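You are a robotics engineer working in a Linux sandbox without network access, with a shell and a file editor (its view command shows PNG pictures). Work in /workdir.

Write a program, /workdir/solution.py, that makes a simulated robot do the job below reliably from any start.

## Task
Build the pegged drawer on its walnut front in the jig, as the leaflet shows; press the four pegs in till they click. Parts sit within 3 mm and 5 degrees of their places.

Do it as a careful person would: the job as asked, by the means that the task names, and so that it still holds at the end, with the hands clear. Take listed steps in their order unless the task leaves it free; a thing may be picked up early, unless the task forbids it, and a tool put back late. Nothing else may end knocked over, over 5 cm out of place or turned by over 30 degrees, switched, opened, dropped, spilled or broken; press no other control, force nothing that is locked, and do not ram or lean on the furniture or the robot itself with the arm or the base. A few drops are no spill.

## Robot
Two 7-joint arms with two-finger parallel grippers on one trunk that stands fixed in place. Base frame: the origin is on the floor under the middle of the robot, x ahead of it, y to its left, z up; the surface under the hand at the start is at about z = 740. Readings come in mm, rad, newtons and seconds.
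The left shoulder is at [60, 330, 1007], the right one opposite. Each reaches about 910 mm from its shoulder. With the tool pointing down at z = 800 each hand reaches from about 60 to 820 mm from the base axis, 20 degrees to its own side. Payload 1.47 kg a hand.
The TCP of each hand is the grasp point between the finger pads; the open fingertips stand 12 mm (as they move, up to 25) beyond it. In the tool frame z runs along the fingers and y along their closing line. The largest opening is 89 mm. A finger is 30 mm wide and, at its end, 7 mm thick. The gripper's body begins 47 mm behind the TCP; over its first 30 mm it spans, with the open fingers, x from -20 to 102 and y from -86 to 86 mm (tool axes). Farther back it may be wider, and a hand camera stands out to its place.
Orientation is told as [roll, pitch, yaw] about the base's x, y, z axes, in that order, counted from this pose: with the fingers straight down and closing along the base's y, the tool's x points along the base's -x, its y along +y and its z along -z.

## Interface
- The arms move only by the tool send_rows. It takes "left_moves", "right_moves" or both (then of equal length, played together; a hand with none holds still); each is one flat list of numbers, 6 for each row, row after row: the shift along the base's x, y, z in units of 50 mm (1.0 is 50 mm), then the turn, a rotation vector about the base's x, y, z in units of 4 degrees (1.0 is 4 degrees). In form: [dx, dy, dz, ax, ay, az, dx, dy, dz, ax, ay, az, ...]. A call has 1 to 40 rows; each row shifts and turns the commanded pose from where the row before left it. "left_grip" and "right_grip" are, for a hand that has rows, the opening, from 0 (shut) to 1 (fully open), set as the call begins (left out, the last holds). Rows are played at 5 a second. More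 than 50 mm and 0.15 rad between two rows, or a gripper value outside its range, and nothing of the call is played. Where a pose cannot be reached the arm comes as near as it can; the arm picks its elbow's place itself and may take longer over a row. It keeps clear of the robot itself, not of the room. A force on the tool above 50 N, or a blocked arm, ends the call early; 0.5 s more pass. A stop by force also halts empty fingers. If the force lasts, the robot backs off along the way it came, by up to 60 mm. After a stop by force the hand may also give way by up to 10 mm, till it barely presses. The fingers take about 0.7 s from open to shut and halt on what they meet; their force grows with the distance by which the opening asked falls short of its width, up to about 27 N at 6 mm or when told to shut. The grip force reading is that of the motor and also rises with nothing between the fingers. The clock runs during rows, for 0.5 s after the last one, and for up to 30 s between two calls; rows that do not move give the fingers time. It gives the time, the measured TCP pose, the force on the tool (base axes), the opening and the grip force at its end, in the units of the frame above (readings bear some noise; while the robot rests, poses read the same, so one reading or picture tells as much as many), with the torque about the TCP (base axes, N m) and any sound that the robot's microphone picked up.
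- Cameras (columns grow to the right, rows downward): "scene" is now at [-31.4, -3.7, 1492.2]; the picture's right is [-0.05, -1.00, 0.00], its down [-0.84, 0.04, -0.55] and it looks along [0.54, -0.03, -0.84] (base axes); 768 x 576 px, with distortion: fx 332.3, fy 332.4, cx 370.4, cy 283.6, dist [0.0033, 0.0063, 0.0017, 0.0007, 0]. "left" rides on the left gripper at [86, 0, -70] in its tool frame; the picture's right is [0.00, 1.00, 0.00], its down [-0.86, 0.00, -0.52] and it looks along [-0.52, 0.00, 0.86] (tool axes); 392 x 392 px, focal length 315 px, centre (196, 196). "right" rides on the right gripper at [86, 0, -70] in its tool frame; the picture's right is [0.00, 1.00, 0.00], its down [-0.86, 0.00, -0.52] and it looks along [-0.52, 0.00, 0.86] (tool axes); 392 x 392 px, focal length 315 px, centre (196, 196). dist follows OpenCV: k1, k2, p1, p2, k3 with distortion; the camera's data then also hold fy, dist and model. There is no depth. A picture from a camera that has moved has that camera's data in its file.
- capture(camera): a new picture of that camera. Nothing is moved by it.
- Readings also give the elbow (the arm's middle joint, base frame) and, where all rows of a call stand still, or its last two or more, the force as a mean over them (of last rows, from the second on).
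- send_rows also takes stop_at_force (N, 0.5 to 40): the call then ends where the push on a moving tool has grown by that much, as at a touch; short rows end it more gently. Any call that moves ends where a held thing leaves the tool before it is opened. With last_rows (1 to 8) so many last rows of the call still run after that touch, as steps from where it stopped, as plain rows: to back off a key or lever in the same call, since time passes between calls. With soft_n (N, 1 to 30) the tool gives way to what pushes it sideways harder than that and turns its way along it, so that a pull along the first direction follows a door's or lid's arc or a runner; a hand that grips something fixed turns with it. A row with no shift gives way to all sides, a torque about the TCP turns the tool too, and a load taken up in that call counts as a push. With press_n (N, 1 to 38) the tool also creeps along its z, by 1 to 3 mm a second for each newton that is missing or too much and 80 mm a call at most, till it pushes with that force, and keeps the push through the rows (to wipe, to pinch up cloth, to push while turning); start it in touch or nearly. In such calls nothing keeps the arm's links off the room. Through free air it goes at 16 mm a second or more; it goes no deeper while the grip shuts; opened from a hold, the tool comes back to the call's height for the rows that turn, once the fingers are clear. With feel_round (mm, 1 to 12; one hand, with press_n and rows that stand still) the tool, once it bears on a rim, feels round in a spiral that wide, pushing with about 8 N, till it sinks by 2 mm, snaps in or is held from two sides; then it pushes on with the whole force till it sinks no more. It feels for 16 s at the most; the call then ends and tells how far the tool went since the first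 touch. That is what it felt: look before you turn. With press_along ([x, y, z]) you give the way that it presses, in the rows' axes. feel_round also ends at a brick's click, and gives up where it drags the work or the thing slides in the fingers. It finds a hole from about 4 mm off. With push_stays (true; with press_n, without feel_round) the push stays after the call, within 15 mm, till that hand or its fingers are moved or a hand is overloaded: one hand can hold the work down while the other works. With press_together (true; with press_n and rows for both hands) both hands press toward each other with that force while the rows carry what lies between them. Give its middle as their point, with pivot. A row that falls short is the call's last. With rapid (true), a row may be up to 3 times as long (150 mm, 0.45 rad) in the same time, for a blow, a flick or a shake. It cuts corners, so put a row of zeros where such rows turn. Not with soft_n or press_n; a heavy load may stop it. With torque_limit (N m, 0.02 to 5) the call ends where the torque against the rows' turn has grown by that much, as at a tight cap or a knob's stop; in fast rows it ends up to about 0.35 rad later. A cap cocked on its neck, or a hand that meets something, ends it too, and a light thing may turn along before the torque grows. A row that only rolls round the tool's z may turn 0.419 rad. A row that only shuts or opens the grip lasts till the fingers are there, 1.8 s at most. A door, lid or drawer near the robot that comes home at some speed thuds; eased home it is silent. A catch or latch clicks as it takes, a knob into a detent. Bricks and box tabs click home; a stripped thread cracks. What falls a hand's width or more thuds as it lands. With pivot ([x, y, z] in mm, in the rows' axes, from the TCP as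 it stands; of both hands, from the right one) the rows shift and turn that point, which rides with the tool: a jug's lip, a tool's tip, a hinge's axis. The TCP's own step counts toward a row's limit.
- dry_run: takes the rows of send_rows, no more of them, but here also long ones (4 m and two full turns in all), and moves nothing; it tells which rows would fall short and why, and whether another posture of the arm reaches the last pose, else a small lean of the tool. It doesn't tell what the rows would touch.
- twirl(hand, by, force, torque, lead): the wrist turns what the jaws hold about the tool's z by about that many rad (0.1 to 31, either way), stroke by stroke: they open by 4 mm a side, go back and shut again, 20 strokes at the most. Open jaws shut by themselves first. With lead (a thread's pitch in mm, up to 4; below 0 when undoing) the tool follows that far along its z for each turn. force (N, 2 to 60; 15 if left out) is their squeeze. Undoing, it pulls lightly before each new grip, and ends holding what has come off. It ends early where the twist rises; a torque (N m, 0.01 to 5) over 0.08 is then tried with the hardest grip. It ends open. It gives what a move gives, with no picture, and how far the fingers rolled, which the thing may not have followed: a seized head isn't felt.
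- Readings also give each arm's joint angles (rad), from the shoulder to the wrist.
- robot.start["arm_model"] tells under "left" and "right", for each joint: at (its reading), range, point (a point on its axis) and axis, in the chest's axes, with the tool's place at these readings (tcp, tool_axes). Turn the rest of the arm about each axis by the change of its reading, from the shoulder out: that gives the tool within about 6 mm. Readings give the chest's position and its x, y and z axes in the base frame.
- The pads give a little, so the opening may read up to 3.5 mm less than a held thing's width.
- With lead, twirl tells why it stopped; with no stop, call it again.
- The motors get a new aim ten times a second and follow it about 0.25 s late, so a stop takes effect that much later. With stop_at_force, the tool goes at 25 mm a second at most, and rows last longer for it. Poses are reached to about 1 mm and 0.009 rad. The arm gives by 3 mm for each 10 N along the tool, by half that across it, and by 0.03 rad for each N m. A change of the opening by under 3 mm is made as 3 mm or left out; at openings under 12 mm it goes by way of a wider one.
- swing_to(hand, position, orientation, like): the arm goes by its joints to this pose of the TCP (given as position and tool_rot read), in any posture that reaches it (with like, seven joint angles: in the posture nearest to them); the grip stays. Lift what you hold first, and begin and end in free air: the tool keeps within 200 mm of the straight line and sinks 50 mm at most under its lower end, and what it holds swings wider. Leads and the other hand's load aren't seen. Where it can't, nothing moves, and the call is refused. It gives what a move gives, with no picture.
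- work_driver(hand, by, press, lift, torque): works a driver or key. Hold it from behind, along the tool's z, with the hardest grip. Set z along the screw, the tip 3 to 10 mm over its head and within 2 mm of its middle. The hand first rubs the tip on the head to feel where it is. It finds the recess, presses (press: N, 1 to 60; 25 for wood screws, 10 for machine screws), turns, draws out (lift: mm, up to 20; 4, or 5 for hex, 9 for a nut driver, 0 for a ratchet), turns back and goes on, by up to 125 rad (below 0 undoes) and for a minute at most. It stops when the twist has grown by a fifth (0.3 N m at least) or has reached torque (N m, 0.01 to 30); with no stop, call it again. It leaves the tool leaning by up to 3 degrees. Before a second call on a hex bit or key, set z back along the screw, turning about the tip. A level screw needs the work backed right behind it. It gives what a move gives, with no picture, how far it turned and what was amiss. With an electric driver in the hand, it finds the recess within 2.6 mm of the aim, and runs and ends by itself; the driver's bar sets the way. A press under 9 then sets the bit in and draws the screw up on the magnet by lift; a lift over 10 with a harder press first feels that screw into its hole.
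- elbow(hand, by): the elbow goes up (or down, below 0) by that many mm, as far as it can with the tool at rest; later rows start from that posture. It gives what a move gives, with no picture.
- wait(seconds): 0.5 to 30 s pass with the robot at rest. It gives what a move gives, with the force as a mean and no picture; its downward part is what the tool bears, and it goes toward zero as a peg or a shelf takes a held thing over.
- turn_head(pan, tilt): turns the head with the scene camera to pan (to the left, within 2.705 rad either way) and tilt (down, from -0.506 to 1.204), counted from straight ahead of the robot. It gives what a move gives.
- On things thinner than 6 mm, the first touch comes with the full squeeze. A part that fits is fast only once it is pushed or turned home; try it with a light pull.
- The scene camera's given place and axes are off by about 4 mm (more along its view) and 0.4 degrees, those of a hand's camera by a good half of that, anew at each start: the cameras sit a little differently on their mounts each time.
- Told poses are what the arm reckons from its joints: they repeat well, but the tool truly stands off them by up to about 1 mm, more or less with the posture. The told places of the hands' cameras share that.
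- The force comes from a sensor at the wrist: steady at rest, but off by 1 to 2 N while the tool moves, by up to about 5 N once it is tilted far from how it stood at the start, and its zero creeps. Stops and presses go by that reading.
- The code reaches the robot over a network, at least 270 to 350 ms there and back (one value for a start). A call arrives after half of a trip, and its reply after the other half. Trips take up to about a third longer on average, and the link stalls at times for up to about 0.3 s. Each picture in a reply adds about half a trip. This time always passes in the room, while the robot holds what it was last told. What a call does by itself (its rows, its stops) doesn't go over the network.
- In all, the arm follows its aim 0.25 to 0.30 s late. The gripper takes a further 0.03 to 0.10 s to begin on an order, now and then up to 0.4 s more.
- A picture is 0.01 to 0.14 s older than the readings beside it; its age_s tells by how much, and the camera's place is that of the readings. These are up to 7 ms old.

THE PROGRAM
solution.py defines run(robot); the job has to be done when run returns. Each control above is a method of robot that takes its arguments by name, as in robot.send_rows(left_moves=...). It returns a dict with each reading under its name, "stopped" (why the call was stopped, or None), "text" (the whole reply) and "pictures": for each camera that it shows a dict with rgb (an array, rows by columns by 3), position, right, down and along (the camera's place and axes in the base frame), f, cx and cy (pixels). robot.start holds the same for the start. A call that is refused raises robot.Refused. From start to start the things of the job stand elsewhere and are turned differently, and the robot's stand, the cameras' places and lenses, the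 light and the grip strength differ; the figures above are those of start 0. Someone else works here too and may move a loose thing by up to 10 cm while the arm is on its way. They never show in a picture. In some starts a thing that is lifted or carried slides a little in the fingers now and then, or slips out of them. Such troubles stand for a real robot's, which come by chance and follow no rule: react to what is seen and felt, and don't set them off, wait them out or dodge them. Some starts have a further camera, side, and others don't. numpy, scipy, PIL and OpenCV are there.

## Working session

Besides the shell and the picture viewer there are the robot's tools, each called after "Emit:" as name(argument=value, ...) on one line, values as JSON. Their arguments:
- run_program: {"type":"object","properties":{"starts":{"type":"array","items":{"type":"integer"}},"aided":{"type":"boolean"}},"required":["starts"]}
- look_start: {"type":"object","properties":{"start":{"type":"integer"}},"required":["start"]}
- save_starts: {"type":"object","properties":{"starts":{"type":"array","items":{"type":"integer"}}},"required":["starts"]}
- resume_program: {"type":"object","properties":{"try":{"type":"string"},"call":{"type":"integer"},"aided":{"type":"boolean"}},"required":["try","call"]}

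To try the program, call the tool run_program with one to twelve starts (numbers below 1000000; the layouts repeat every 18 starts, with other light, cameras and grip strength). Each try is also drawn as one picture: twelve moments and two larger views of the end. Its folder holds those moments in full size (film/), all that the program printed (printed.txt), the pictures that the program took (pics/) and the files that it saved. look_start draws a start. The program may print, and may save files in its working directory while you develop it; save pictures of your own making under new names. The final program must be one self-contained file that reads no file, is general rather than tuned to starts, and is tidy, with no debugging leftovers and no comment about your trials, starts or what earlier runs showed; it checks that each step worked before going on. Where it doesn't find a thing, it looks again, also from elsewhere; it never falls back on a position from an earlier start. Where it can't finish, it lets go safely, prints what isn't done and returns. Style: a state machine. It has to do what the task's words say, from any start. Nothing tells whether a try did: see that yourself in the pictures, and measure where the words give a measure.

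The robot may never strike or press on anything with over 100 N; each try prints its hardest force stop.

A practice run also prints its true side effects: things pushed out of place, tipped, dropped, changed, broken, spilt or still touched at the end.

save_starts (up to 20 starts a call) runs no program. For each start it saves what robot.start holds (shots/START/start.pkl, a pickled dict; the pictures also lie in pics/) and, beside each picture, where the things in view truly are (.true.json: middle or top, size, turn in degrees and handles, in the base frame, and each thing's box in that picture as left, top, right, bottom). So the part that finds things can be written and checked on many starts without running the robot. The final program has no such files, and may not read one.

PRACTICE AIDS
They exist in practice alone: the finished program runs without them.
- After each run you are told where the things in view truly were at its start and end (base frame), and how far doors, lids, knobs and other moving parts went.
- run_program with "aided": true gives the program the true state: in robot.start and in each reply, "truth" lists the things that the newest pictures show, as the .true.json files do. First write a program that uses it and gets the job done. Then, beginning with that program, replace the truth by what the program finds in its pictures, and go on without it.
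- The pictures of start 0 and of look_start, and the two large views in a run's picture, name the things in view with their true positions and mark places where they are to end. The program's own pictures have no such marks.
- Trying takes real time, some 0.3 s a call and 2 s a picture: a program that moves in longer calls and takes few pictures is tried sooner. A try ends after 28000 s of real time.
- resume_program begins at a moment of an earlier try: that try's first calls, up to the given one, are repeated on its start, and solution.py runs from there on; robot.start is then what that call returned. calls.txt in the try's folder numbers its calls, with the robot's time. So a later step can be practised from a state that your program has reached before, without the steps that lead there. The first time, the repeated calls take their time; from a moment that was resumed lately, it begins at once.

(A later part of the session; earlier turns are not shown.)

```bash
cd /workdir && cat src/e_cell.py src/g_run.py
```

```text
# ---------------------------------------------------------------- what is on the table

# How far a body may be off along and about its axes, by how it is supported.
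FIXED = np.array([0.01, 0.01, 0.01, 0.001, 0.001, 0.001])
LYING = np.array([3, 3, 0.7, 0.2, 0.2, 2])
STANDING = np.array([1, 1, 0.5, 1, 0.6, 0.7])
HELD = np.array([3, 1, 3, 0.4, 2.5, 0.4])


def from_direction(wanted):
    """A viewpoint cost that prefers the camera in that direction from its target."""
    return lambda pose, direction: angle_between(direction, wanted) / 15


class Cell:
    """The robot and what is known of the things before it. A body whose pose is None has not been found."""

    def __init__(self, robot):
        self.robot, self.reading = robot, robot.start
        self.arms = [Arm(self, 'left'), Arm(self, 'right')]
        self.head_mount = self.extent = None
        self.table = Body('table', Block((-500, 1500, -1200, 1200, TABLE - 100, TABLE)), Pose())
        self.columns = [Body('arm base', Block((-85, 85, -85, 85, -270, 0)), Pose(arm.chain.shoulder)) for arm in self.arms]
        self.front = Body('front', FRONT)
        self.sides = {way: Body(f'{name} side', SIDES[way]) for way, name in ((1, 'left'), (-1, 'right'))}
        self.back, self.bottom = Body('back', BACK), Body('bottom', BOTTOM)
        self.pegs = [Body('peg', PEG) for _ in range(4)]
        self.side_stand, self.bottom_stand = Body('side stand', SIDE_STAND), Body('bottom stand', BOTTOM_STAND)
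        self.rack, self.leaflet = Body('rack', RACK), Body('leaflet', LEAFLET)
        self.haze = []      # room that the arms keep out of while a part in it is not yet measured

    def parts(self):
        return [*self.sides.values(), self.back, self.bottom, *self.pegs]

    def jig(self):
        return [Body('jig', shape, self.front.pose @ Pose(-30 * Z)) for shape in (JIG, *JIG_BARS)]

    def bodies(self):
        bodies = [self.table, *self.columns, self.front, self.side_stand, self.bottom_stand, self.rack, self.leaflet, *self.parts()]
        if self.front.pose:
            bodies += self.jig()
        if self.extent is not None:
            bodies.append(Body('rail', RAIL, Pose((self.extent[1, 0], self.extent[:, 1].mean(), TABLE))))
        if self.leaflet.pose:
            bodies.append(Body('prop', LEAFLET_PROP, self.leaflet.pose @ LEAFLET_LEAN.inverse()))
        return [body for body in bodies if body.pose]

    def things(self, but=()):
        """The bodies that stand on the table."""
        return [body for body in self.bodies() if body is not self.table and body not in but]

    def nearest_arms(self, point):
        return sorted(self.arms, key=lambda arm: norm(point - arm.chain.shoulder))

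    def head_view(self, pan=0.0, tilt=0.98):
        """A picture of the head camera, with both arms out of its way."""
        for arm in self.arms:
            arm.park()
        if norm(np.subtract(self.reading['head pan, tilt'], (pan, tilt))) > 0.02:
            self.reading = self.robot.turn_head(pan=pan, tilt=tilt)
        picture = self.robot.capture(camera='scene')['pictures']['scene']
        note('picture', 'scene', picture, self)
        return View(picture, self.head_mount, [body for arm in self.arms for body in arm.bodies()])

    def hand_view(self, target, distance, direction, arm=None, marks=None):
        """A picture of the target from about that direction, by the given or else the nearer hand."""
        for arm in [arm] if arm else self.nearest_arms(target):
            if norm((arm.other().pose().p - target)[:2]) < 350:
                arm.other().park()
            try:
                pose = arm.viewpoint(target, distance, from_direction(direction), marks=marks)
            except Trouble:
                continue
            arm.travel(pose, OPEN)
            return arm.look()
        raise Trouble('neither hand can get a view')

    def look_round(self, target, distance):
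        """Pictures of the target by both hands, each from its own side."""
        views = []
        for arm in self.arms:
            try:
                arm.travel(arm.viewpoint(target, distance, from_direction(raised_direction(130 * arm.way, 45))), OPEN)
                views.append(arm.look())
            except Trouble:
                arm.park()
        return views

    def on_table(self, points, margin=0):
        return ((points[:, :2] > self.extent[0] + margin) & (points[:, :2] < self.extent[1] - margin)).all()

    def refit(self, views, body, slack, yaw_slack=4.0, play=LYING, riders=()):
        """Fit a body that has at most shifted and turned on its support; tells how well the pictures agree."""
        others = self.things()
        step = max(norm(view.pose.p - body.middle()) for view in views) / 250
        yaw_step = np.degrees(step / body.size() * 2.5)
        centre = body.middle()
        search(views, [body, *riders], others, Pose(centre), {0: (slack, step), 1: (slack, step), 5: (yaw_slack, yaw_step)})
        foot = np.append(body.middle()[:2], body.corners()[:, 2].min())
        adjust(views, {body: (Pose(foot, self.front.pose.R), play)}, others, (3, 2, 1.5, 1.5))
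        share, count = agreement(views, body, others)
        note('fitted', self, views)
        note('refit', body.name, body.pose, share, count)
        return share if count >= 15 else 0.0

    def credible(self, views, part, least=0.45):
        """Whether the pictures show the part's colour, and that share of its edges, where it is thought to be."""
        others = self.things([part])
        (share, count), (own, other) = agreement(views, part, others), colouring(views, part, others)
        note('credible', part.name, share, count, own, other)
        return count >= 15 and share > least and own > 0.5 and other < (0.3 if part.shape is PEG else 0.12)

    def refit_lying(self, views, part, slack):
        play = LYING * (1, 1, 1, 1, 1, 250 / part.size())
        self.refit(views, part, slack, 140 * slack / part.size(), play)
        search(views, [part], self.things(), part.pose, {part.long_axis(): (part.size() / 3.5, 1)}, np.full(6, 0.0005))
        return self.refit(views, part, 1, 140 / part.size(), play)

    def view_stand(self, stand):
        """A close picture of a fixture, which is fitted again with the parts that stand in it."""
        height, distance, elevation = {self.side_stand: (112, 270, 55), self.bottom_stand: (115, 320, 45), self.rack: (30, 200, 60)}[stand]
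        view = self.hand_view(stand.pose(height * Z), distance, raised_direction(180, elevation))
        before = stand.pose
        riders = [(part, before.inverse() @ part.pose) for part in self.parts()
                  if part.pose and part.upright() and stand.distance(part.pose((0, 0, part.shape.low[2] + 5))) < 0]
        if self.refit([view], stand, 18, play=LYING * (1, 1, 0.1, 0.1, 0.1, 1), riders=[part for part, _ in riders]) < 0.45:
            stand.pose = before
        for part, place in riders:
            part.pose = stand.pose @ place
        return view

    def views_of_table(self, near):
        """A picture of the head camera, then close ones of the whole table, first where the head does not see it."""
        view = self.head_view()
        yield view
        unseen = grid(self.extent[0] + 20, self.extent[1] - 20, 25)
        unseen = unseen[np.all([body.distance(unseen) > 3 for body in self.things()], axis=0)]
        worth = np.where(view.shows(unseen + 5 * Z, self.things()), 0.1, 1) / (150 + norm(unseen - near)) ** 2
        neighbours = norm(unseen[:, None] - unseen) < 150
        for _ in range(16):
            if not worth.any():
                return
            patch = neighbours[(neighbours @ worth).argmax()] & (worth > 0)
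            middle = np.average(unseen[patch], 0, worth[patch])
            try:
                view = self.hand_view(middle, 380, Z, marks=unseen[patch] + 5 * Z)
            except Trouble:
                worth[patch] = 0
                continue
            worth[view.shows(unseen + 5 * Z, self.things()) | (norm(unseen - middle) < 40)] = 0
            yield view

    def strays(self, view, part):
        """What the view shows of the part's colour on the table that no known thing accounts for."""
        mat = Block((*(self.extent + [[12], [-12]]).T.ravel(), TABLE - 1, TABLE), colour='mat')
        return Strays(view, part.shape.colour, [Body('mat', mat, Pose()), *self.things([part])])

    def fit_loose(self, views, part):
        """Fit a part that is roughly known, whichever way round it lies; tells whether the fit is to be trusted."""
        others, size, fits = self.things([part]), part.size(), []
        on_table = part.pose.near(rested(part), size / 12 + 5, 12 + 400 / size)
        for pose, free in itertools.product(flips(part), [False] * on_table + [True] * (len(views) > 1)):
            part.pose = pose
            if free:
                frame, slew = Pose(part.middle(), pose.R), np.where(np.arange(3) == part.long_axis(), 6, 400 / size)
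                search(views, [part], others, frame, {axis: (4, 1) for axis in range(3)})
                adjust(views, {part: (frame, np.append((3, 3, 3), slew))}, others, (5, 4, 3, 2, 1.5, 1.5))
            else:
                part.pose = rested(part)
                self.refit_lying(views, part, size / 40 + 4)
            if self.credible(views, part, 0.55 if part.shape is PEG else 0.62):
                fits.append((support(views, part, others) * (0.9 if free else 1), part.pose))
        note('lies', part.name, [round(fit[0]) for fit in fits])
        if fits:
            part.pose = max(fits, key=lambda fit: fit[0])[1]
            note('fitted', self, views)
            note('lies', part.pose)
        return bool(fits)

    def examine(self, part, strays, point):
        """Look from several sides at what may be the part, till it is clear how it lies; tells whether it is."""
        seen, size = [strays], part.size()
        for azimuth, elevation in ((180, 90), (120, 50), (240, 50), (0, 60)):
            self.haze = [Body('haze', Block((-size / 2, size / 2) * 2 + (-size, size * 0.75)), Pose(point))]
            part.pose = None
            try:
                view = self.hand_view(point, 170 + 0.6 * size, raised_direction(azimuth, elevation))
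            except Trouble:
                continue
            finally:
                self.haze = []
            seen.append(self.strays(view, part))
            if len(seen) == 2 and view.shows(point[None] + 5 * Z, self.things()) and not len(seen[1].toward(point, size + 40)):
                break
            part.pose = cover(seen, part.shape, point, self.bodies())
            point = part.middle()
            if self.fit_loose([strays.view for strays in seen[1:]], part):
                return True
        part.pose = None
        return False

    def locate(self, part):
        """Find a part that lies loose, on the table or on other things."""
        near, part.pose, ruled_out = (part.pose or self.front.pose).p, None, []
        for view in self.views_of_table(near):
            strays = self.strays(view, part)
            for point in strays.blobs(part.shape)[:3]:
                if all(norm(point - other) > part.size() / 3 for other in ruled_out):
                    note('blob', part.name, point)
                    if self.examine(part, strays, point):
                        return
                    ruled_out.append(point)
        raise Trouble(f'cannot find the {part.name}')

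    def survey(self):
        """Find the jig, the stands with their parts, the rack and the leaflet with the head camera."""
        found = {}
        for pan, tilt in ((0, 0.98), (0.4, 1.05), (-0.4, 1.05)):
            view = self.head_view(pan, tilt)
            self.extent = table_extent(view) if self.extent is None else self.extent
            for name in LOOKS:
                if name not in found:
                    known = [Body(other, shape, pose @ place) for other, pose in found.items() for shape, place, _ in LOOKS[other]]
                    yaws, step = (span(30, 6), 12) if name == 'leaflet' else (span(15, 5), 5)
                    pose, score = spot(view, LOOKS[name], yaws, grid(*self.extent, step), known)
                    note('spot', name, pose, score)
                    if score > 0.6:
                        found[name] = pose
            if len(found) == 5:
                break
        missing = {'jig', 'bottom stand', 'side stand', 'rack'} - set(found)
        if missing:
            raise Trouble(f'cannot find the {" or the ".join(sorted(missing))}')
        self.front.pose = found['jig'] @ Pose(30 * Z)
        self.side_stand.pose, self.bottom_stand.pose, self.rack.pose = found['side stand'], found['bottom stand'], found['rack']
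        self.bottom.pose = self.bottom_stand.pose @ BOTTOM_SLOT
        for way, side in self.sides.items():
            side.pose = self.side_stand.pose @ SIDE_SLOTS[way]
        if 'leaflet' in found:
            self.leaflet.pose = found['leaflet'] @ LEAFLET_LEAN
            self.refit([view], self.leaflet, 70, 10)

    def calibrate(self):
        """Measure the front with each hand from several sides; that also shows how the hands' cameras sit."""
        rough, poses, pictures = self.front.pose, [], []
        for arm in self.arms:
            views, azimuth = [], heading(rough.p - arm.chain.shoulder)
            for yaw, slant in zip(azimuth + arm.way * np.array([50, 140, 220, 300]), (30, 5, 40, 5)):
                def cost(pose, direction):
                    return abs(wrap(tilt_and_yaw(pose)[1] - yaw)) / 20 + abs(angle_between(direction, Z) - slant) / 10
                arm.travel(arm.viewpoint(self.front.pose.p, 250, cost), OPEN)
                views.append(arm.look())
            arm.mount = arm.mount @ calibrate(views, self.front, self.things([self.front]))
            share, _ = agreement(views, self.front, self.things())
            note('calibrated', arm.name, self.front.pose, arm.mount, share)
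            if share < 0.65:
                arm.mount, self.front.pose = Pose(), rough
                raise Trouble(f'the {arm.name} camera does not show the front clearly')
            poses.append(self.front.pose)
            pictures.append(views)
            arm.park()
        middle = poses[0].blend(poses[1], 0.5)
        self.front.pose = placed(middle.p, heading(middle.R[:, 0]))
        for arm, views in zip(self.arms, pictures):
            arm.mount = arm.mount @ adjust(views, {self.front: (self.front.pose, FIXED)}, self.things(), mount_play=MOUNT_PLAY)

    def align_head(self):
        """Find from the measured jig how the head camera sits, and correct what was found with it."""
        self.head_mount = None
        view = self.head_view()
        told, seen = view.pose, [Body('front', FRONT, self.front.pose), *self.jig()]
        search([view], seen, [], self.front.pose, {0: (26, 1.3), 1: (26, 1.3)})
        error = self.front.pose.p - seen[0].pose.p
        view.place(told + error)
        adjust([view], {body: (body.pose, FIXED) for body in [self.front, *self.jig()]}, (), (2, 1.5, 1.5), MOUNT_PLAY)
        self.head_mount = told.inverse() @ view.pose
        note('head', self.head_mount)
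        self.extent = table_extent(view)
        for body in (self.side_stand, self.bottom_stand, self.rack, self.leaflet, *self.parts()):
            body.pose = body.pose and body.pose + error

    def measure(self, arm, partners, watcher, focus, slid):
        """Fit the held part and the parts that it is to join, in the pictures of its hand and of the watching one.

        Where the part may have slid in the fingers, or is not seen where it was, it is searched for first.
        """
        part, tool, others, size = arm.load, arm.pose(), self.things(), arm.load.size()
        views = [arm.look()] + ([watcher.look()] if watcher else [])
        for body in partners:
            body.pose = body.rest or body.pose
        freedom = {body: (body.pose, FIXED if body is self.front else STANDING * 0.6) for body in partners}
        grip, closing = tool @ Pose(15 * Z), tool.R[:, 1]
        upright = Pose(grip.p, np.array([unit(np.cross(closing, Z)), closing, unit(Z - closing[2] * closing)]).T)
        far = {0: (size / 2.5, 2), 2: (size / 4, 2), 4: (1200 / size + 9, 180 / size)}
        near = {0: (max(5, size / 20), 1), 2: (size / 11, 1), 4: (600 / size + 3, 100 / size)}
        fine = {0: (2, 0.5), 2: (4, 0.5)}

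        def fit(drop, searches):
            part.pose = tool @ arm.grasp - drop * Z
            for ranges in searches:
                search(views, [part], others, upright, ranges, np.array([0.006, 0, 0.002, 0, 0.003, 0]) * (ranges is near))
                adjust(views, {part: (grip, HELD), **freedom}, others, (3, 2, 1.5, 1.5), focus=focus)
            return support(views, part, others) - abs(drop) / 8, part.pose

        for searches in ([{}], [near, fine], [far, near, fine])[slid:]:
            if near in searches:
                adjust(views, freedom, others, (4, 3, 2))
            drops = (0, 4, 8, 12, -4) if part.shape is PEG and near in searches else (0,)
            _, part.pose = max((fit(drop, searches) for drop in drops), key=lambda result: result[0])
            if len(drops) > 1:
                adjust(views, {part: (grip, HELD), **freedom}, others, (1.5, 1.5), focus=focus)
            note('fitted', self, views)
            note('measure', part.name, part.pose, len(searches), 'in hand moved', (tool @ arm.grasp).inverse() @ part.pose)
            if self.credible(views, part):
                return arm.hold(part)
        part.pose = tool @ arm.grasp
        raise Trouble(f'cannot see how the {part.name} sits in the fingers')


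# ---------------------------------------------------------------- the state machine

class State(enum.Enum):
    SURVEY = enum.auto()    # find the fixtures and calibrate the cameras
    CHOOSE = enum.auto()    # pick the leaflet's next step
    FIND = enum.auto()      # measure where its part is
    SHIFT = enum.auto()     # lay a part that lies awkwardly down elsewhere, or push it there
    TAKE = enum.auto()
    SEAT = enum.auto()
    PRESS = enum.auto()
    CHECK = enum.auto()
    RECOVER = enum.auto()   # get clear after a trouble and decide where to go on
    FINISH = enum.auto()    # let go, park the arms and report
    END = enum.auto()


class Job:
    """Each state is a method that does its step and names the next state."""

    PATIENCE = 7    # setbacks with one part before giving up

    def __init__(self, robot):
        self.cell = cell = Cell(robot)
        holes = itertools.product(PEG_ROWS, (-1, 1))
        self.fittings = [SideFitting(cell, -1), SideFitting(cell, 1), BackFitting(cell),
                         *(PegFitting(cell, peg, way, row) for peg, (row, way) in zip(cell.pegs, holes)), BottomFitting(cell)]
        self.fitting = self.fittings[0]
        self.failed = None

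    def run(self):
        state = State.SURVEY
        while state is not State.END:
            try:
                state = getattr(self, state.name.lower())()
            except (Trouble, self.cell.robot.Refused) as trouble:
                print(f'{state.name.lower()}: {trouble}')
                note('TROUBLE', trouble)
                self.fitting.setbacks += 1
                self.failed = self.failed if state is State.RECOVER else state
                state = State.RECOVER
            if state in (State.RECOVER, State.SHIFT) and self.fitting.setbacks > self.PATIENCE:
                state = State.FINISH

    def survey(self):
        cell = self.cell
        cell.survey()
        cell.calibrate()
        cell.align_head()
        cell.view_stand(cell.bottom_stand)
        cell.locate(cell.back)
        return State.CHOOSE

    def choose(self):
        for self.fitting in self.fittings:
            if not self.fitting.done:
                return State.FIND
        return State.FINISH

    def find(self):
        if self.fitting.found_in_place():
            return State.PRESS
        self.fitting.find()
        return State.TAKE if self.fitting.plan() else State.SHIFT

    def shift(self):
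        fitting = self.fitting
        target = fitting.plan_shift()
        if target:
            fitting.take()
            fitting.put_down(target)
        else:
            fitting.nudge()
        fitting.setbacks += 1
        return State.FIND

    def take(self):
        self.fitting.watcher = None
        self.fitting.watch()
        self.fitting.take()
        return State.SEAT

    def seat(self):
        self.fitting.seat()
        return State.PRESS

    def press(self):
        self.fitting.press()
        return State.CHECK

    def check(self):
        fitting = self.fitting
        if not fitting.sits():
            raise Trouble(f'the {fitting.part.name} does not sit right')
        fitting.done, fitting.part.rest = True, fitting.part.pose
        return State.CHOOSE

    def recover(self):
        """Lift the hand clear. A held part is tried again, or now and then put back to be gripped anew."""
        fitting, arm = self.fitting, self.fitting.arm
        if self.failed is State.SURVEY:
            return State.SURVEY
        if arm and arm.pose().p[2] < 1000:
            arm.feel(arm.aim + 20 * Z, 10, 4)
        if arm and arm.load:
            if self.failed is not State.SHIFT and fitting.setbacks % 3:
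                return State.SEAT
            fitting.put_down(fitting.origin)
        return State.FIND

    def finish(self):
        for arm in self.cell.arms:
            try:
                if arm.load:
                    self.fitting.put_down(self.fitting.origin)
                arm.park()
            except (Trouble, self.cell.robot.Refused) as trouble:
                print(f'finish: {trouble}')
        missing = [fitting.part.name for fitting in self.fittings if not fitting.done]
        print(f'Not done: {", ".join(missing)}.' if missing else 'The drawer is built.')
        return State.END


def run(robot):
    Job(robot).run()
```

```bash
cd /workdir && cat src/a_geometry.py src/b_vision.py
```

```text
"""Build the pegged drawer on its front in the jig.

The parts are found in the head camera's picture and then measured by fitting their edges in the
pictures of the hand cameras. While one hand seats a part, the other one watches the joint.
Lengths are in mm and forces in N; angles are in degrees unless a name says rad.
"""
import enum
import functools
import itertools

import cv2
import numpy as np
from scipy.optimize import least_squares
from scipy.spatial import cKDTree
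from scipy.spatial.transform import Rotation

X, Y, Z = np.eye(3)
TABLE = 740.0


class Trouble(Exception):
    """A step did not work as planned."""


# ---------------------------------------------------------------- geometry

def norm(vector):
    return np.linalg.norm(vector, axis=-1)


def unit(vector):
    return vector / np.maximum(norm(vector), 1e-9)[..., None]


def turn(vector):
    """The rotation matrix of a rotation vector in degrees."""
    return Rotation.from_rotvec(np.radians(vector)).as_matrix()


def turn_of(matrix):
    return np.degrees(Rotation.from_matrix(matrix).as_rotvec())


def turn_between(a, b):
    """The shortest rotation vector that takes direction a to direction b."""
    axis = np.cross(a, b)
    return unit(axis) * np.degrees(np.arctan2(norm(axis), np.dot(a, b)))


def angle_between(a, b):
    return np.degrees(np.arctan2(norm(np.cross(a, b)), np.dot(a, b)))


def heading(vector):
    return np.degrees(np.arctan2(vector[1], vector[0]))


def level(angle):
    """The level direction with that heading."""
    return turn(angle * Z) @ X


def raised_direction(azimuth, elevation):
    return turn(azimuth * Z) @ turn(-elevation * Y) @ X


def wrap(angle):
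    return (angle + 180) % 360 - 180


def span(half, step):
    count = int(round(half / step))
    return np.arange(-count, count + 1) * step


class Pose:
    """A rigid placement with origin p and axes R. Calling it places points; adding shifts it."""

    def __init__(self, p=(0, 0, 0), R=None):
        self.p = np.array(p, float)
        self.R = np.eye(3) if R is None else np.array(R, float)

    def __call__(self, points):
        return np.asarray(points, float) @ self.R.T + self.p

    def __matmul__(self, other):
        return Pose(self(other.p), self.R @ other.R)

    def __add__(self, shift):
        return Pose(self.p + shift, self.R)

    def __sub__(self, shift):
        return Pose(self.p - shift, self.R)

    def local(self, points):
        return (np.asarray(points, float) - self.p) @ self.R

    def inverse(self):
        return Pose(-self.p @ self.R, self.R.T)

    def turned(self, vector, about=None):
        about = self.p if about is None else about
        R = turn(vector)
        return Pose(about + R @ (self.p - about), R @ self.R)

    def stepped(self, step, frame):
        """This pose after a shift and turn (six numbers) along and about the axes of frame."""
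        return self.turned(frame.R @ step[3:], frame.p) + frame.R @ step[:3]

    def way_to(self, other):
        return other.p - self.p, turn_of(other.R @ self.R.T)

    def near(self, other, shift, angle):
        way = self.way_to(other)
        return bool(norm(way[0]) <= shift and norm(way[1]) <= angle)

    def blend(self, other, share):
        shift, rotation = self.way_to(other)
        return self.turned(share * rotation) + share * shift


def placed(point, yaw=0.0):
    return Pose(point, turn(yaw * Z))


def lattice(low, high, step):
    """Points on the faces of a box, at most step apart."""
    marks = [np.linspace(a, b, int(np.ceil((b - a) / step)) + 1) for a, b in zip(low, high)]
    points = np.stack(np.meshgrid(*marks), -1).reshape(-1, 3)
    return points[((points == low) | (points == high)).any(1)]


def circle(centre, radius):
    """Points and tangents of a level circle."""
    angles = np.linspace(0, 2 * np.pi, int(5 * radius), endpoint=False)
    out = np.stack([np.cos(angles), np.sin(angles), 0 * angles], 1)
    return centre + radius * out, np.cross(Z, out)


class Block:
    """A box (x0, x1, y0, y1, z0, z1) with disjoint boxes cut from it and holes (x, y, z, radius).

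    Edges where the function vague is true are not looked for in pictures.
    """

    def __init__(self, box, cuts=(), holes=(), vague=None, colour=None):
        self.vague, self.colour = vague, colour
        self.boxes = np.array([box, *cuts], float).reshape(-1, 3, 2)
        self.low, self.high = self.boxes[0].T
        self.holes = np.array(holes, float).reshape(-1, 4)
        self.sampled = None

    def solid(self, points):
        within = ((points[..., None, :] > self.boxes[..., 0]) & (points[..., None, :] < self.boxes[..., 1])).all(-1)
        return within[..., 0] & ~within[..., 1:].any(-1)

    def edges(self, eye):
        """Points and tangents along the sharp edges."""
        if self.sampled is None:
            marks = [np.unique(self.boxes[:, k]) for k in range(3)]
            pieces = [circle(hole[:3], hole[3]) for hole in self.holes]
            for k in range(3):
                along, first, second = np.roll(np.eye(3), -k, 0)
                steps = np.arange(self.low[k] + 0.53, self.high[k], 1.0)[:, None] * along
                for a, b in itertools.product(marks[(k + 1) % 3], marks[(k + 2) % 3]):
                    points = steps + a * first + b * second
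                    filled = sum(self.solid(points + 0.01 * (i * first + j * second)).astype(int)
                                 for i in (-1, 1) for j in (-1, 1))
                    points = points[filled % 2 == 1]
                    pieces.append((points, 0 * points + along))
            points, tangents = (np.vstack(piece) for piece in zip(*pieces))
            sharp = ~self.vague(*points.T) if self.vague else slice(None)
            self.sampled = points[sharp], tangents[sharp]
        return self.sampled

    def skin(self, step):
        return lattice(self.low, self.high, step)

    def passage(self, points, eye):
        """How far the sight line from each point to the eye runs through the material."""
        rays = eye - points
        rays = np.where(abs(rays) < 1e-9, 1e-9, rays)
        cross = (self.boxes[None] - points[:, None, :, None]) / rays[:, None, :, None]
        inside = (cross.max(3).min(2).clip(0, 1) - cross.min(3).max(2).clip(0, 1)).clip(0)
        return (inside[:, 0] - inside[:, 1:].sum(1)) * norm(rays)

    def distance(self, points):
        out = np.maximum(self.low - points, points - self.high)
        return norm(out.clip(0)) + out.max(-1).clip(None, 0)


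class Turned:
    """A solid of revolution about z, given by the (z, radius) corners of its profile."""

    def __init__(self, profile, rims, colour):
        self.colour = colour
        self.heights, self.radii = np.array(profile, float).T
        self.low = np.array([-self.radii.max(), -self.radii.max(), self.heights[0]])
        self.high = np.array([self.radii.max(), self.radii.max(), self.heights[-1]])
        self.rims = [circle(self.heights[i] * Z, self.radii[i]) for i in rims]

    def radius(self, height):
        return np.interp(height, self.heights, self.radii, left=0, right=0)

    def solid(self, points):
        return norm(points[..., :2]) < self.radius(points[..., 2])

    def edges(self, eye):
        """Points and tangents along the rims and along the outline as the eye sees it."""
        heights = np.arange(self.low[2] + 0.5, self.high[2], 1.0)
        heights = heights[abs(self.radius(heights + 0.4) - self.radius(heights - 0.4)) < 0.1]
        across = self.radius(heights)[:, None] * unit(np.cross(Z, eye))
        pieces = self.rims + [(heights[:, None] * Z + way * across, 0 * across + Z) for way in (-1, 1)]
        return tuple(np.vstack(piece) for piece in zip(*pieces))

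    def skin(self, step):
        heights = np.linspace(self.low[2], self.high[2], int((self.high[2] - self.low[2]) / step) + 2)
        return np.vstack([heights[:, None] * Z + self.radius(heights)[:, None] * level(way) for way in range(0, 360, 45)])

    def passage(self, points, eye):
        rays = unit(eye - points)
        reach = norm(self.high - self.low) / 2
        nearest = (((self.low + self.high) / 2 - points) * rays).sum(1)
        steps = nearest[:, None] + span(reach, 0.5)
        trail = points[:, None] + steps[..., None] * rays[:, None]
        return 0.5 * ((norm(trail[..., :2]) < self.radius(trail[..., 2]) - 0.1) & (steps > 0)).sum(1)

    def distance(self, points):
        height = points[..., 2].clip(self.low[2], self.high[2])
        return np.hypot((norm(points[..., :2]) - self.radius(height)).clip(0), points[..., 2] - height)


class Body:
    """A shape at a pose."""

    def __init__(self, name, shape, pose=None):
        self.name, self.shape, self.pose = name, shape, pose
        self.rest = None    # the pose at which a part was last seen to sit in the drawer

    def middle(self):
        return self.pose((self.shape.low + self.shape.high) / 2)

    def corners(self):
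        return self.pose(list(itertools.product(*zip(self.shape.low, self.shape.high))))

    def skin(self):
        return self.pose(self.shape.skin(self.size() / 14))

    def size(self):
        return norm(self.shape.high - self.shape.low)

    def long_axis(self):
        return int(np.argmax(self.shape.high - self.shape.low))

    def upright(self):
        return self.pose.R[2, 2] > 0.95

    def distance(self, points):
        return self.shape.distance(self.pose.local(points))


# ---------------------------------------------------------------- the drawer's parts
# Each part's axes are those of the finished drawer: x toward the grooves, y along the front, z up.

PITCH = 107.5               # from the drawer's middle to the middle of a side
HOUSING_DEPTH = 9.0
SHOULDER = 161.0            # the height of a side under the back
PEG_LENGTH, PEG_SHANK = 38.0, 28.0
PEG_SLOPE = 6.0             # of a peg that lies on the table
PEG_ROWS = (-15.0, 13.5)    # the pegs' places along x, from the middle of the front

FRONT = Block((-42, 42, -125, 125, -18, 0),
              [(-28.4, 38.4, way * PITCH - 7.9, way * PITCH + 7.9, -HOUSING_DEPTH, 0) for way in (-1, 1)]
              + [(26.1, 31.9, 7.9 - PITCH, PITCH - 7.9, -6, 0)], [(-12, 0, 0, 12)], lambda x, y, z: z < -9.5, 'walnut')
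SIDES = {way: Block((-33, 33, -7.5, 7.5, 0, 171),
                    [(-33, 21, -7.5, 7.5, SHOULDER, 171), (21, 27, *sorted((-7.5 * way, -1.5 * way)), 0, 171)],
                    [(row - 5, 0, SHOULDER, 4.3) for row in PEG_ROWS], colour='maple') for way in (1, -1)}
BACK = Block((-29, 29, -122, 122, -15, 0),
             [(-25.6, 29, way * PITCH - 8.1, way * PITCH + 8.1, -15, -10) for way in (-1, 1)],
             [(row + 3, way * PITCH, z, 4.3) for row in PEG_ROWS for way in (-1, 1) for z in (0, -10)], colour='maple')
BOTTOM = Block((-2.5, 2.5, -105.5, 105.5, -89, 89), vague=lambda x, y, z: (abs(y) > 100) & (z < -83), colour='maple')
PEG = Turned([(0, 3), (1.5, 4), (PEG_SHANK, 4), (PEG_SHANK + 0.01, 6.5), (37, 6.5), (PEG_LENGTH, 5.5)],
             rims=(0, 3, 5), colour='walnut')

# The fixtures have their origins on the table. The leaflet's origin is the middle of its foot.
JIG = Block((-66, 66, -155, 155, 0, 12), colour='maple')
JIG_BARS = [Block((-62, 62, -90, 90, 12, 24), colour='grey'), Block((-30, 30, -145, 145, 12, 24), colour='grey')]
SIDE_STAND = Block((-59, 47, -61.5, 61.5, 0, 30), colour='grey')
BOTTOM_STAND = Block((-24, 24, -120, 120, 0, 30), colour='grey')
RACK_HOLES = (-54, -18, 18, 54)
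RACK = Block((-20, 20, -75.5, 75.5, 0, 24), holes=[(0, y, 24, 4.3) for y in RACK_HOLES], colour='grey')
LEAFLET = Block((0, 4, -210, 210, 0, 306))
RAIL = Block((-4, 30, -700, 700, 0, 110))
LEAFLET_PROP = Block((110, 193, -210, 210, 0, 190))


# ---------------------------------------------------------------- pictures

class View:
    """A picture with its camera, which truly stands a small step (slack) off its told pose."""

    def __init__(self, picture, mount=None, screens=()):
        axes = Rotation.from_matrix(np.array([picture['right'], picture['down'], picture['along']]).T).as_matrix()
        self.place(Pose(picture['position'], axes) @ (mount or Pose()))
        self.focal = np.array([picture['f'], picture.get('fy', picture['f'])])
        self.centre = np.array([picture['cx'], picture['cy']]) - 0.5
        self.screens = list(screens)
        image = np.ascontiguousarray(picture['rgb'])
        if picture.get('dist') is not None:
            lens = np.array([[self.focal[0], 0, self.centre[0]], [0, self.focal[1], self.centre[1]], [0, 0, 1]])
            image = cv2.undistort(image, lens, np.array(picture['dist'], float))
        self.image = image.astype(np.float32)
        self.size = np.array(image.shape[1::-1])
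        self.slopes, self.colours = {}, None

    def place(self, told, slack=np.zeros(6)):
        self.told, self.slack, self.pose = told, np.array(slack), told.stepped(slack, told)

    def project(self, points):
        local = self.pose.local(points)
        return self.centre + self.focal * local[..., :2] / np.maximum(local[..., 2:], 1)

    def ray(self, pixels):
        flat = (np.asarray(pixels, float) - self.centre) / self.focal
        return unit(np.concatenate([flat, np.ones_like(flat[..., :1])], -1)) @ self.pose.R.T

    def land(self, pixels, height):
        """Where the pixels' rays meet that height."""
        rays = self.ray(pixels)
        return self.pose.p + rays * (height - self.pose.p[2]) / rays[..., 2:]

    def frames(self, points, margin=3):
        pixels = self.project(points)
        return ((pixels > margin) & (pixels < self.size - 1 - margin)).all(-1) & (self.pose.local(points)[..., 2] > 20)

    def shows(self, points, bodies):
        """Which points lie in the picture with none of the bodies or grippers before them."""
        shown = self.frames(points)
        shown[shown] = in_sight(points[shown], self.pose.p, [*bodies, *self.screens])
        return shown

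    def contrast(self, pixels, normals, blur):
        """How sharply the colour changes at the pixels along the normals."""
        if blur not in self.slopes:
            smooth = cv2.GaussianBlur(self.image, (0, 0), blur)
            self.slopes[blur] = [cv2.Scharr(smooth, -1, *way, scale=np.hypot(blur, 0.7) / 32) for way in ((1, 0), (0, 1))]
        across, down = (sample(slope, pixels, cv2.INTER_CUBIC) for slope in self.slopes[blur])
        return norm(across * normals[..., :1] + down * normals[..., 1:])

    def grain(self, pixels):
        """The least contrast that counts as an edge at these pixels."""
        return 0.2 * np.sqrt(sample(self.image, pixels).mean(-1) + 10)


def in_sight(points, eye, bodies):
    """Which points have none of the bodies between them and the eye."""
    free = np.ones(len(points), bool)
    if len(points):
        centre = points.mean(0)
        line, spread = np.linspace(centre, eye, 12), norm(points - centre).max() + norm(eye - centre) / 22
        for body in bodies:
            if body.distance(line).min() < spread:
                free[free] = body.shape.passage(body.pose.local(points[free]), body.pose.local(eye)) < 0.6
    return free


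def sample(image, pixels, method=cv2.INTER_LINEAR, outside=0.0):
    flat = np.asarray(pixels, np.float32).reshape(-1, 2)
    padded = np.resize(flat, (len(flat) // 1024 + 1, 1024, 2))
    values = cv2.remap(image, padded, None, method, borderValue=outside)
    return values.reshape(-1, *image.shape[2:])[:len(flat)].reshape(*pixels.shape[:-1], *image.shape[2:])


def picture_normals(view, points, tangents):
    along = view.project(points + 0.5 * tangents) - view.project(points - 0.5 * tangents)
    return unit(along)[..., ::-1] * (-1, 1), norm(along)


def outline(view, body, others=(), spacing=2.5):
    """Points and tangents of the body's edges that the view shows, clear of one another."""
    points, tangents = body.shape.edges(body.pose.local(view.pose.p))
    points, tangents = body.pose(points), tangents @ body.pose.R.T
    shown = view.shows(points, [body] + [other for other in others if other is not body])
    points, tangents = points[shown], tangents[shown]
    if len(points) < 2:
        return points, tangents
    pixels = view.project(points)
    normals, _ = picture_normals(view, points, tangents)
    keep = np.ones(len(points), bool)
    i, j = cKDTree(pixels).query_pairs(2.2, output_type='ndarray').T
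    crowded = abs(((pixels[i] - pixels[j]) * normals[i]).sum(1)) > 0.7
    keep[i[crowded]] = keep[j[crowded]] = False
    _, first = np.unique(np.floor(pixels[keep] / spacing), axis=0, return_index=True)
    return points[keep][first], tangents[keep][first]


def edge_offsets(view, points, tangents, reach):
    """For each point, the normal in the picture and how far along it the best edge lies (nan: none)."""
    normals, _ = picture_normals(view, points, tangents)
    steps = span(reach + 0.5, 0.5)
    trail = view.project(points)[:, None] + steps[:, None] * normals[:, None]
    sideways = normals[:, None, ::-1] * (1, -1)
    profile = sum(view.contrast(trail + k * sideways, normals[:, None], 0.7) for k in (-1, 0, 1)) / 3
    profile /= view.grain(trail).mean(1, keepdims=True)
    before, here, after = profile[:, :-2], profile[:, 1:-1], profile[:, 2:]
    merit = np.sqrt(here) * np.exp(-(steps[1:-1] / reach) ** 2) * ((here >= before) & (here > after) & (here > 1))
    best = np.arange(len(points)), merit.argmax(1)
    bend = np.minimum(before[best] - 2 * here[best] + after[best], -1e-9)
    offsets = steps[1:-1][best[1]] + 0.25 * (before[best] - after[best]) / bend
    return normals, np.where(merit[best] > 0, offsets, np.nan), here[best]


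def agreement(views, body, others=()):
    """The share of the body's visible edges that the pictures confirm, and the number of points tried."""
    offsets = np.concatenate([edge_offsets(view, *outline(view, body, others), 1.5)[1] for view in views])
    return (np.mean(abs(offsets) < 0.8) if len(offsets) else 0.0), len(offsets)


def support(views, body, others=()):
    """Evidence for the body's pose: sharp edges where they should be count for it, and missing ones against it."""
    total = 0.0
    for view in views:
        _, offsets, contrast = edge_offsets(view, *outline(view, body, others), 1.5)
        total += np.sum((abs(offsets) < 0.8) * contrast / (contrast + 4) - 0.3)
    return total


def search(views, bodies, others, frame, ranges, doubt=np.zeros(6)):
    """Move the bodies together to the best of a grid of poses, by their edges and colours.

    ranges gives (half width, step) for some of the six axes of frame; doubt is what a unit of each costs, as a share of the score.
    """
    if not ranges:
        return
    steps = np.zeros((1, 6))
    for axis, (half, step) in ranges.items():
        steps = (steps[:, None] + span(half, step)[:, None] * np.eye(6)[axis]).reshape(-1, 6)
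    turns = turn(steps[:, 3:] @ frame.R.T)
    score, scenery = np.zeros(len(steps)), [*bodies, *(other for other in others if other not in bodies)]
    for view, body in itertools.product(views, bodies):
        points, tangents = outline(view, body, scenery)
        if not len(points):
            continue
        weight, thinned = len(points), slice(None, None, len(points) // 250 + 1)
        normals, _ = picture_normals(view, points[thinned], tangents[thinned])
        inner = patches(view, body, scenery) if body.shape.colour else points[:0]
        points = np.vstack([points[thinned], inner[::len(inner) // 150 + 1]])
        tint = likeness(view, body.shape.colour) if len(inner) else None
        for chunk in np.array_split(np.arange(len(steps)), len(steps) // 1000 + 1):
            moved = (points - frame.p) @ turns[chunk].transpose(0, 2, 1) + frame(steps[chunk, :3])[:, None]
            on_edges, on_faces = np.split(view.project(moved), [len(normals)], axis=1)
            contrast = view.contrast(on_edges, normals, 1.2) / view.grain(on_edges)
            score[chunk] += weight * (contrast / (contrast + 4)).mean(1)
            if len(inner):
                score[chunk] += weight * COLOUR_WEIGHT * sample(tint, on_faces).mean(1)
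    best = steps[(score - score.max() * (abs(steps) @ doubt)).argmax()]
    for body in bodies:
        body.pose = body.pose.stepped(best, frame)


COLOUR_WEIGHT, EDGE_WEIGHT = 0.4, 0.6
POSTURE_PLAY = np.array([0.7, 0.7, 0.7, 0.12, 0.12, 0.12])
MOUNT_PLAY = np.array([3, 3, 3, 0.4, 0.4, 0.4])


def adjust(views, freedom, others=(), reaches=(4, 3, 2, 1.5, 1.5), mount_play=MOUNT_PLAY * 1e-3, focus=None):
    """Fit bodies and cameras to the edges in the pictures; returns the shift common to the cameras.

    freedom maps each body to a frame and to how far it may be off along and about that frame's axes.
    Edges near the point focus count most.
    """
    bodies = list(freedom)
    scenery = bodies + [other for other in others if other not in freedom]
    play = np.concatenate([freedom[body][1] for body in bodies] + [POSTURE_PLAY] * len(views) + [mount_play])
    state = np.zeros(len(play))
    parts = state.reshape(-1, 6)
    parts[len(bodies):-1] = [view.slack for view in views]
    starts = [body.pose for body in bodies] + [view.told for view in views]

    def leverage(pull, points, frame):
        return np.hstack([pull @ frame.R, np.radians(np.cross(points - frame.p, pull)) @ frame.R])

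    @functools.lru_cache
    def edges(view, body, place):
        """The visible edges in the body's axes, found anew only when it has moved to another place."""
        points, tangents = outline(view, body, scenery)
        return body.pose.local(points), tangents @ body.pose.R

    for reach in reaches:
        rows, offsets, weights = [np.zeros((0, len(play)))], [[]], [[]]
        for (v, view), (b, body) in itertools.product(enumerate(views, len(bodies)), enumerate(bodies)):
            points, tangents = edges(view, body, tuple(np.round(parts[b] / 1.5)))
            points, tangents = body.pose(points), tangents @ body.pose.R.T
            normals, offset, contrast = edge_offsets(view, points, tangents, reach)
            found = ~np.isnan(offset)
            points, normals = points[found], normals[found]
            pull = np.stack([((view.project(points + 0.5 * axis) - view.project(points - 0.5 * axis)) * normals).sum(1)
                             for axis in (X, Y, Z)], 1)
            row = np.zeros((len(points), len(parts), 6))
            frame = freedom[body][0]
            row[:, b] = leverage(pull, points, frame + frame.R @ parts[b, :3])
            row[:, v] = row[:, -1] = -leverage(pull, points, view.pose)
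            rows.append(row.reshape(len(points), len(play)))
            offsets.append(offset[found])
            nearness = 1.0 if focus is None else 0.25 + 3 / (1 + (norm(points - focus) / 40) ** 2)
            weights.append(nearness * contrast[found] / (contrast[found] + 3))
        rows, offsets, weights = np.vstack(rows), np.concatenate(offsets), np.concatenate(weights)
        change = np.zeros(len(play))
        for tolerance in reach * np.array([0.6, 0.4, 0.3, 0.25]):
            weighted = rows.T * (EDGE_WEIGHT * weights / (1 + ((offsets - rows @ change) / tolerance) ** 2))
            change = np.linalg.solve(weighted @ rows + np.diag(play ** -2), weighted @ offsets - state / play ** 2)
        state += change
        for k, body in enumerate(bodies):
            body.pose = starts[k].stepped(parts[k], freedom[body][0])
        for k, view in enumerate(views, len(bodies)):
            view.place(starts[k].stepped(parts[-1], starts[k]), parts[k])
    return Pose(parts[-1, :3], turn(parts[-1, 3:]))


def calibrate(views, front, others=()):
    """Fit the front, and how the camera sits on its mount, to views of the front from several sides."""
    corners = front.corners()
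    marks, frame = front.pose.local(corners), front.pose
    told, seen = [view.told for view in views], []
    for view in views:
        front.pose = frame
        search([view], [front], others, frame, {0: (25, 1.5), 1: (25, 1.5), 5: (3, 1.5)})
        search([view], [front], others, front.pose, {0: (4, 0.8), 1: (4, 0.8), 2: (6, 1.5), 5: (1.5, 0.5)})
        adjust([view], {front: (front.pose, np.array([3, 3, 3, 0.3, 0.3, 1]))}, others, (3, 2, 1.5))
        seen.append(view.project(front.pose(marks)))
    play = np.concatenate([(20, 20, 1, 0.05, 0.05, 3), MOUNT_PLAY])

    def misses(state):
        front.pose = frame.stepped(state[:6], frame)
        for view, pose in zip(views, told):
            view.place(pose.stepped(state[6:], pose))
        return np.concatenate([state / play] + [(view.project(front.pose(marks)) - pixels).ravel()
                                                for view, pixels in zip(views, seen)])

    state = least_squares(misses, np.zeros(12), loss='soft_l1').x
    misses(state)
    rest = adjust(views, {front: (front.pose, play[:6])}, others, (3, 2, 1.5, 1.5), MOUNT_PLAY)
    return Pose(state[6:9], turn(state[9:])) @ rest


# ---------------------------------------------------------------- the gripper's outline

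FINGER = 30.0   # a finger's width


def fingertip(width):
    """How far the fingertips stand beyond the TCP at that opening."""
    return np.interp(width, (0, 27, 45, 58, 71, 80, 89), (25, 24.3, 22.8, 21, 18, 15.3, 12))


def gripper_boxes(width, tapered=True):
    """Boxes in the tool frame that cover the gripper, the camera's housing last."""
    tip, half = fingertip(width), width / 2
    finger = [(4, 7, tip - 5, tip), (10, 7, tip - 10, tip - 5)] if tapered else [(FINGER / 2, 7, tip - 10, tip)]
    finger += [(FINGER / 2, 8, tip - 18, tip - 10), (FINGER / 2, 13, tip - 38, tip - 18)]
    boxes = [(-x, x, *sorted((way * half, way * (half + y))), z0, z1) for x, y, z0, z1 in finger for way in (-1, 1)]
    for way in (-1, 1):
        boxes.append((-20, 20, *sorted((way * (half + 2), way * (half + 26))), tip - 62, tip - 38))
        boxes.append((-23, 23, *sorted((way * 15, way * max(half + 42, 62))), -85, tip - 62))
    return boxes + [(-58, -40, -21, 21, -125, -76), (-40, 40, -58, 58, -160, -75), (40, 106, -24, 24, -125, -47)]
```

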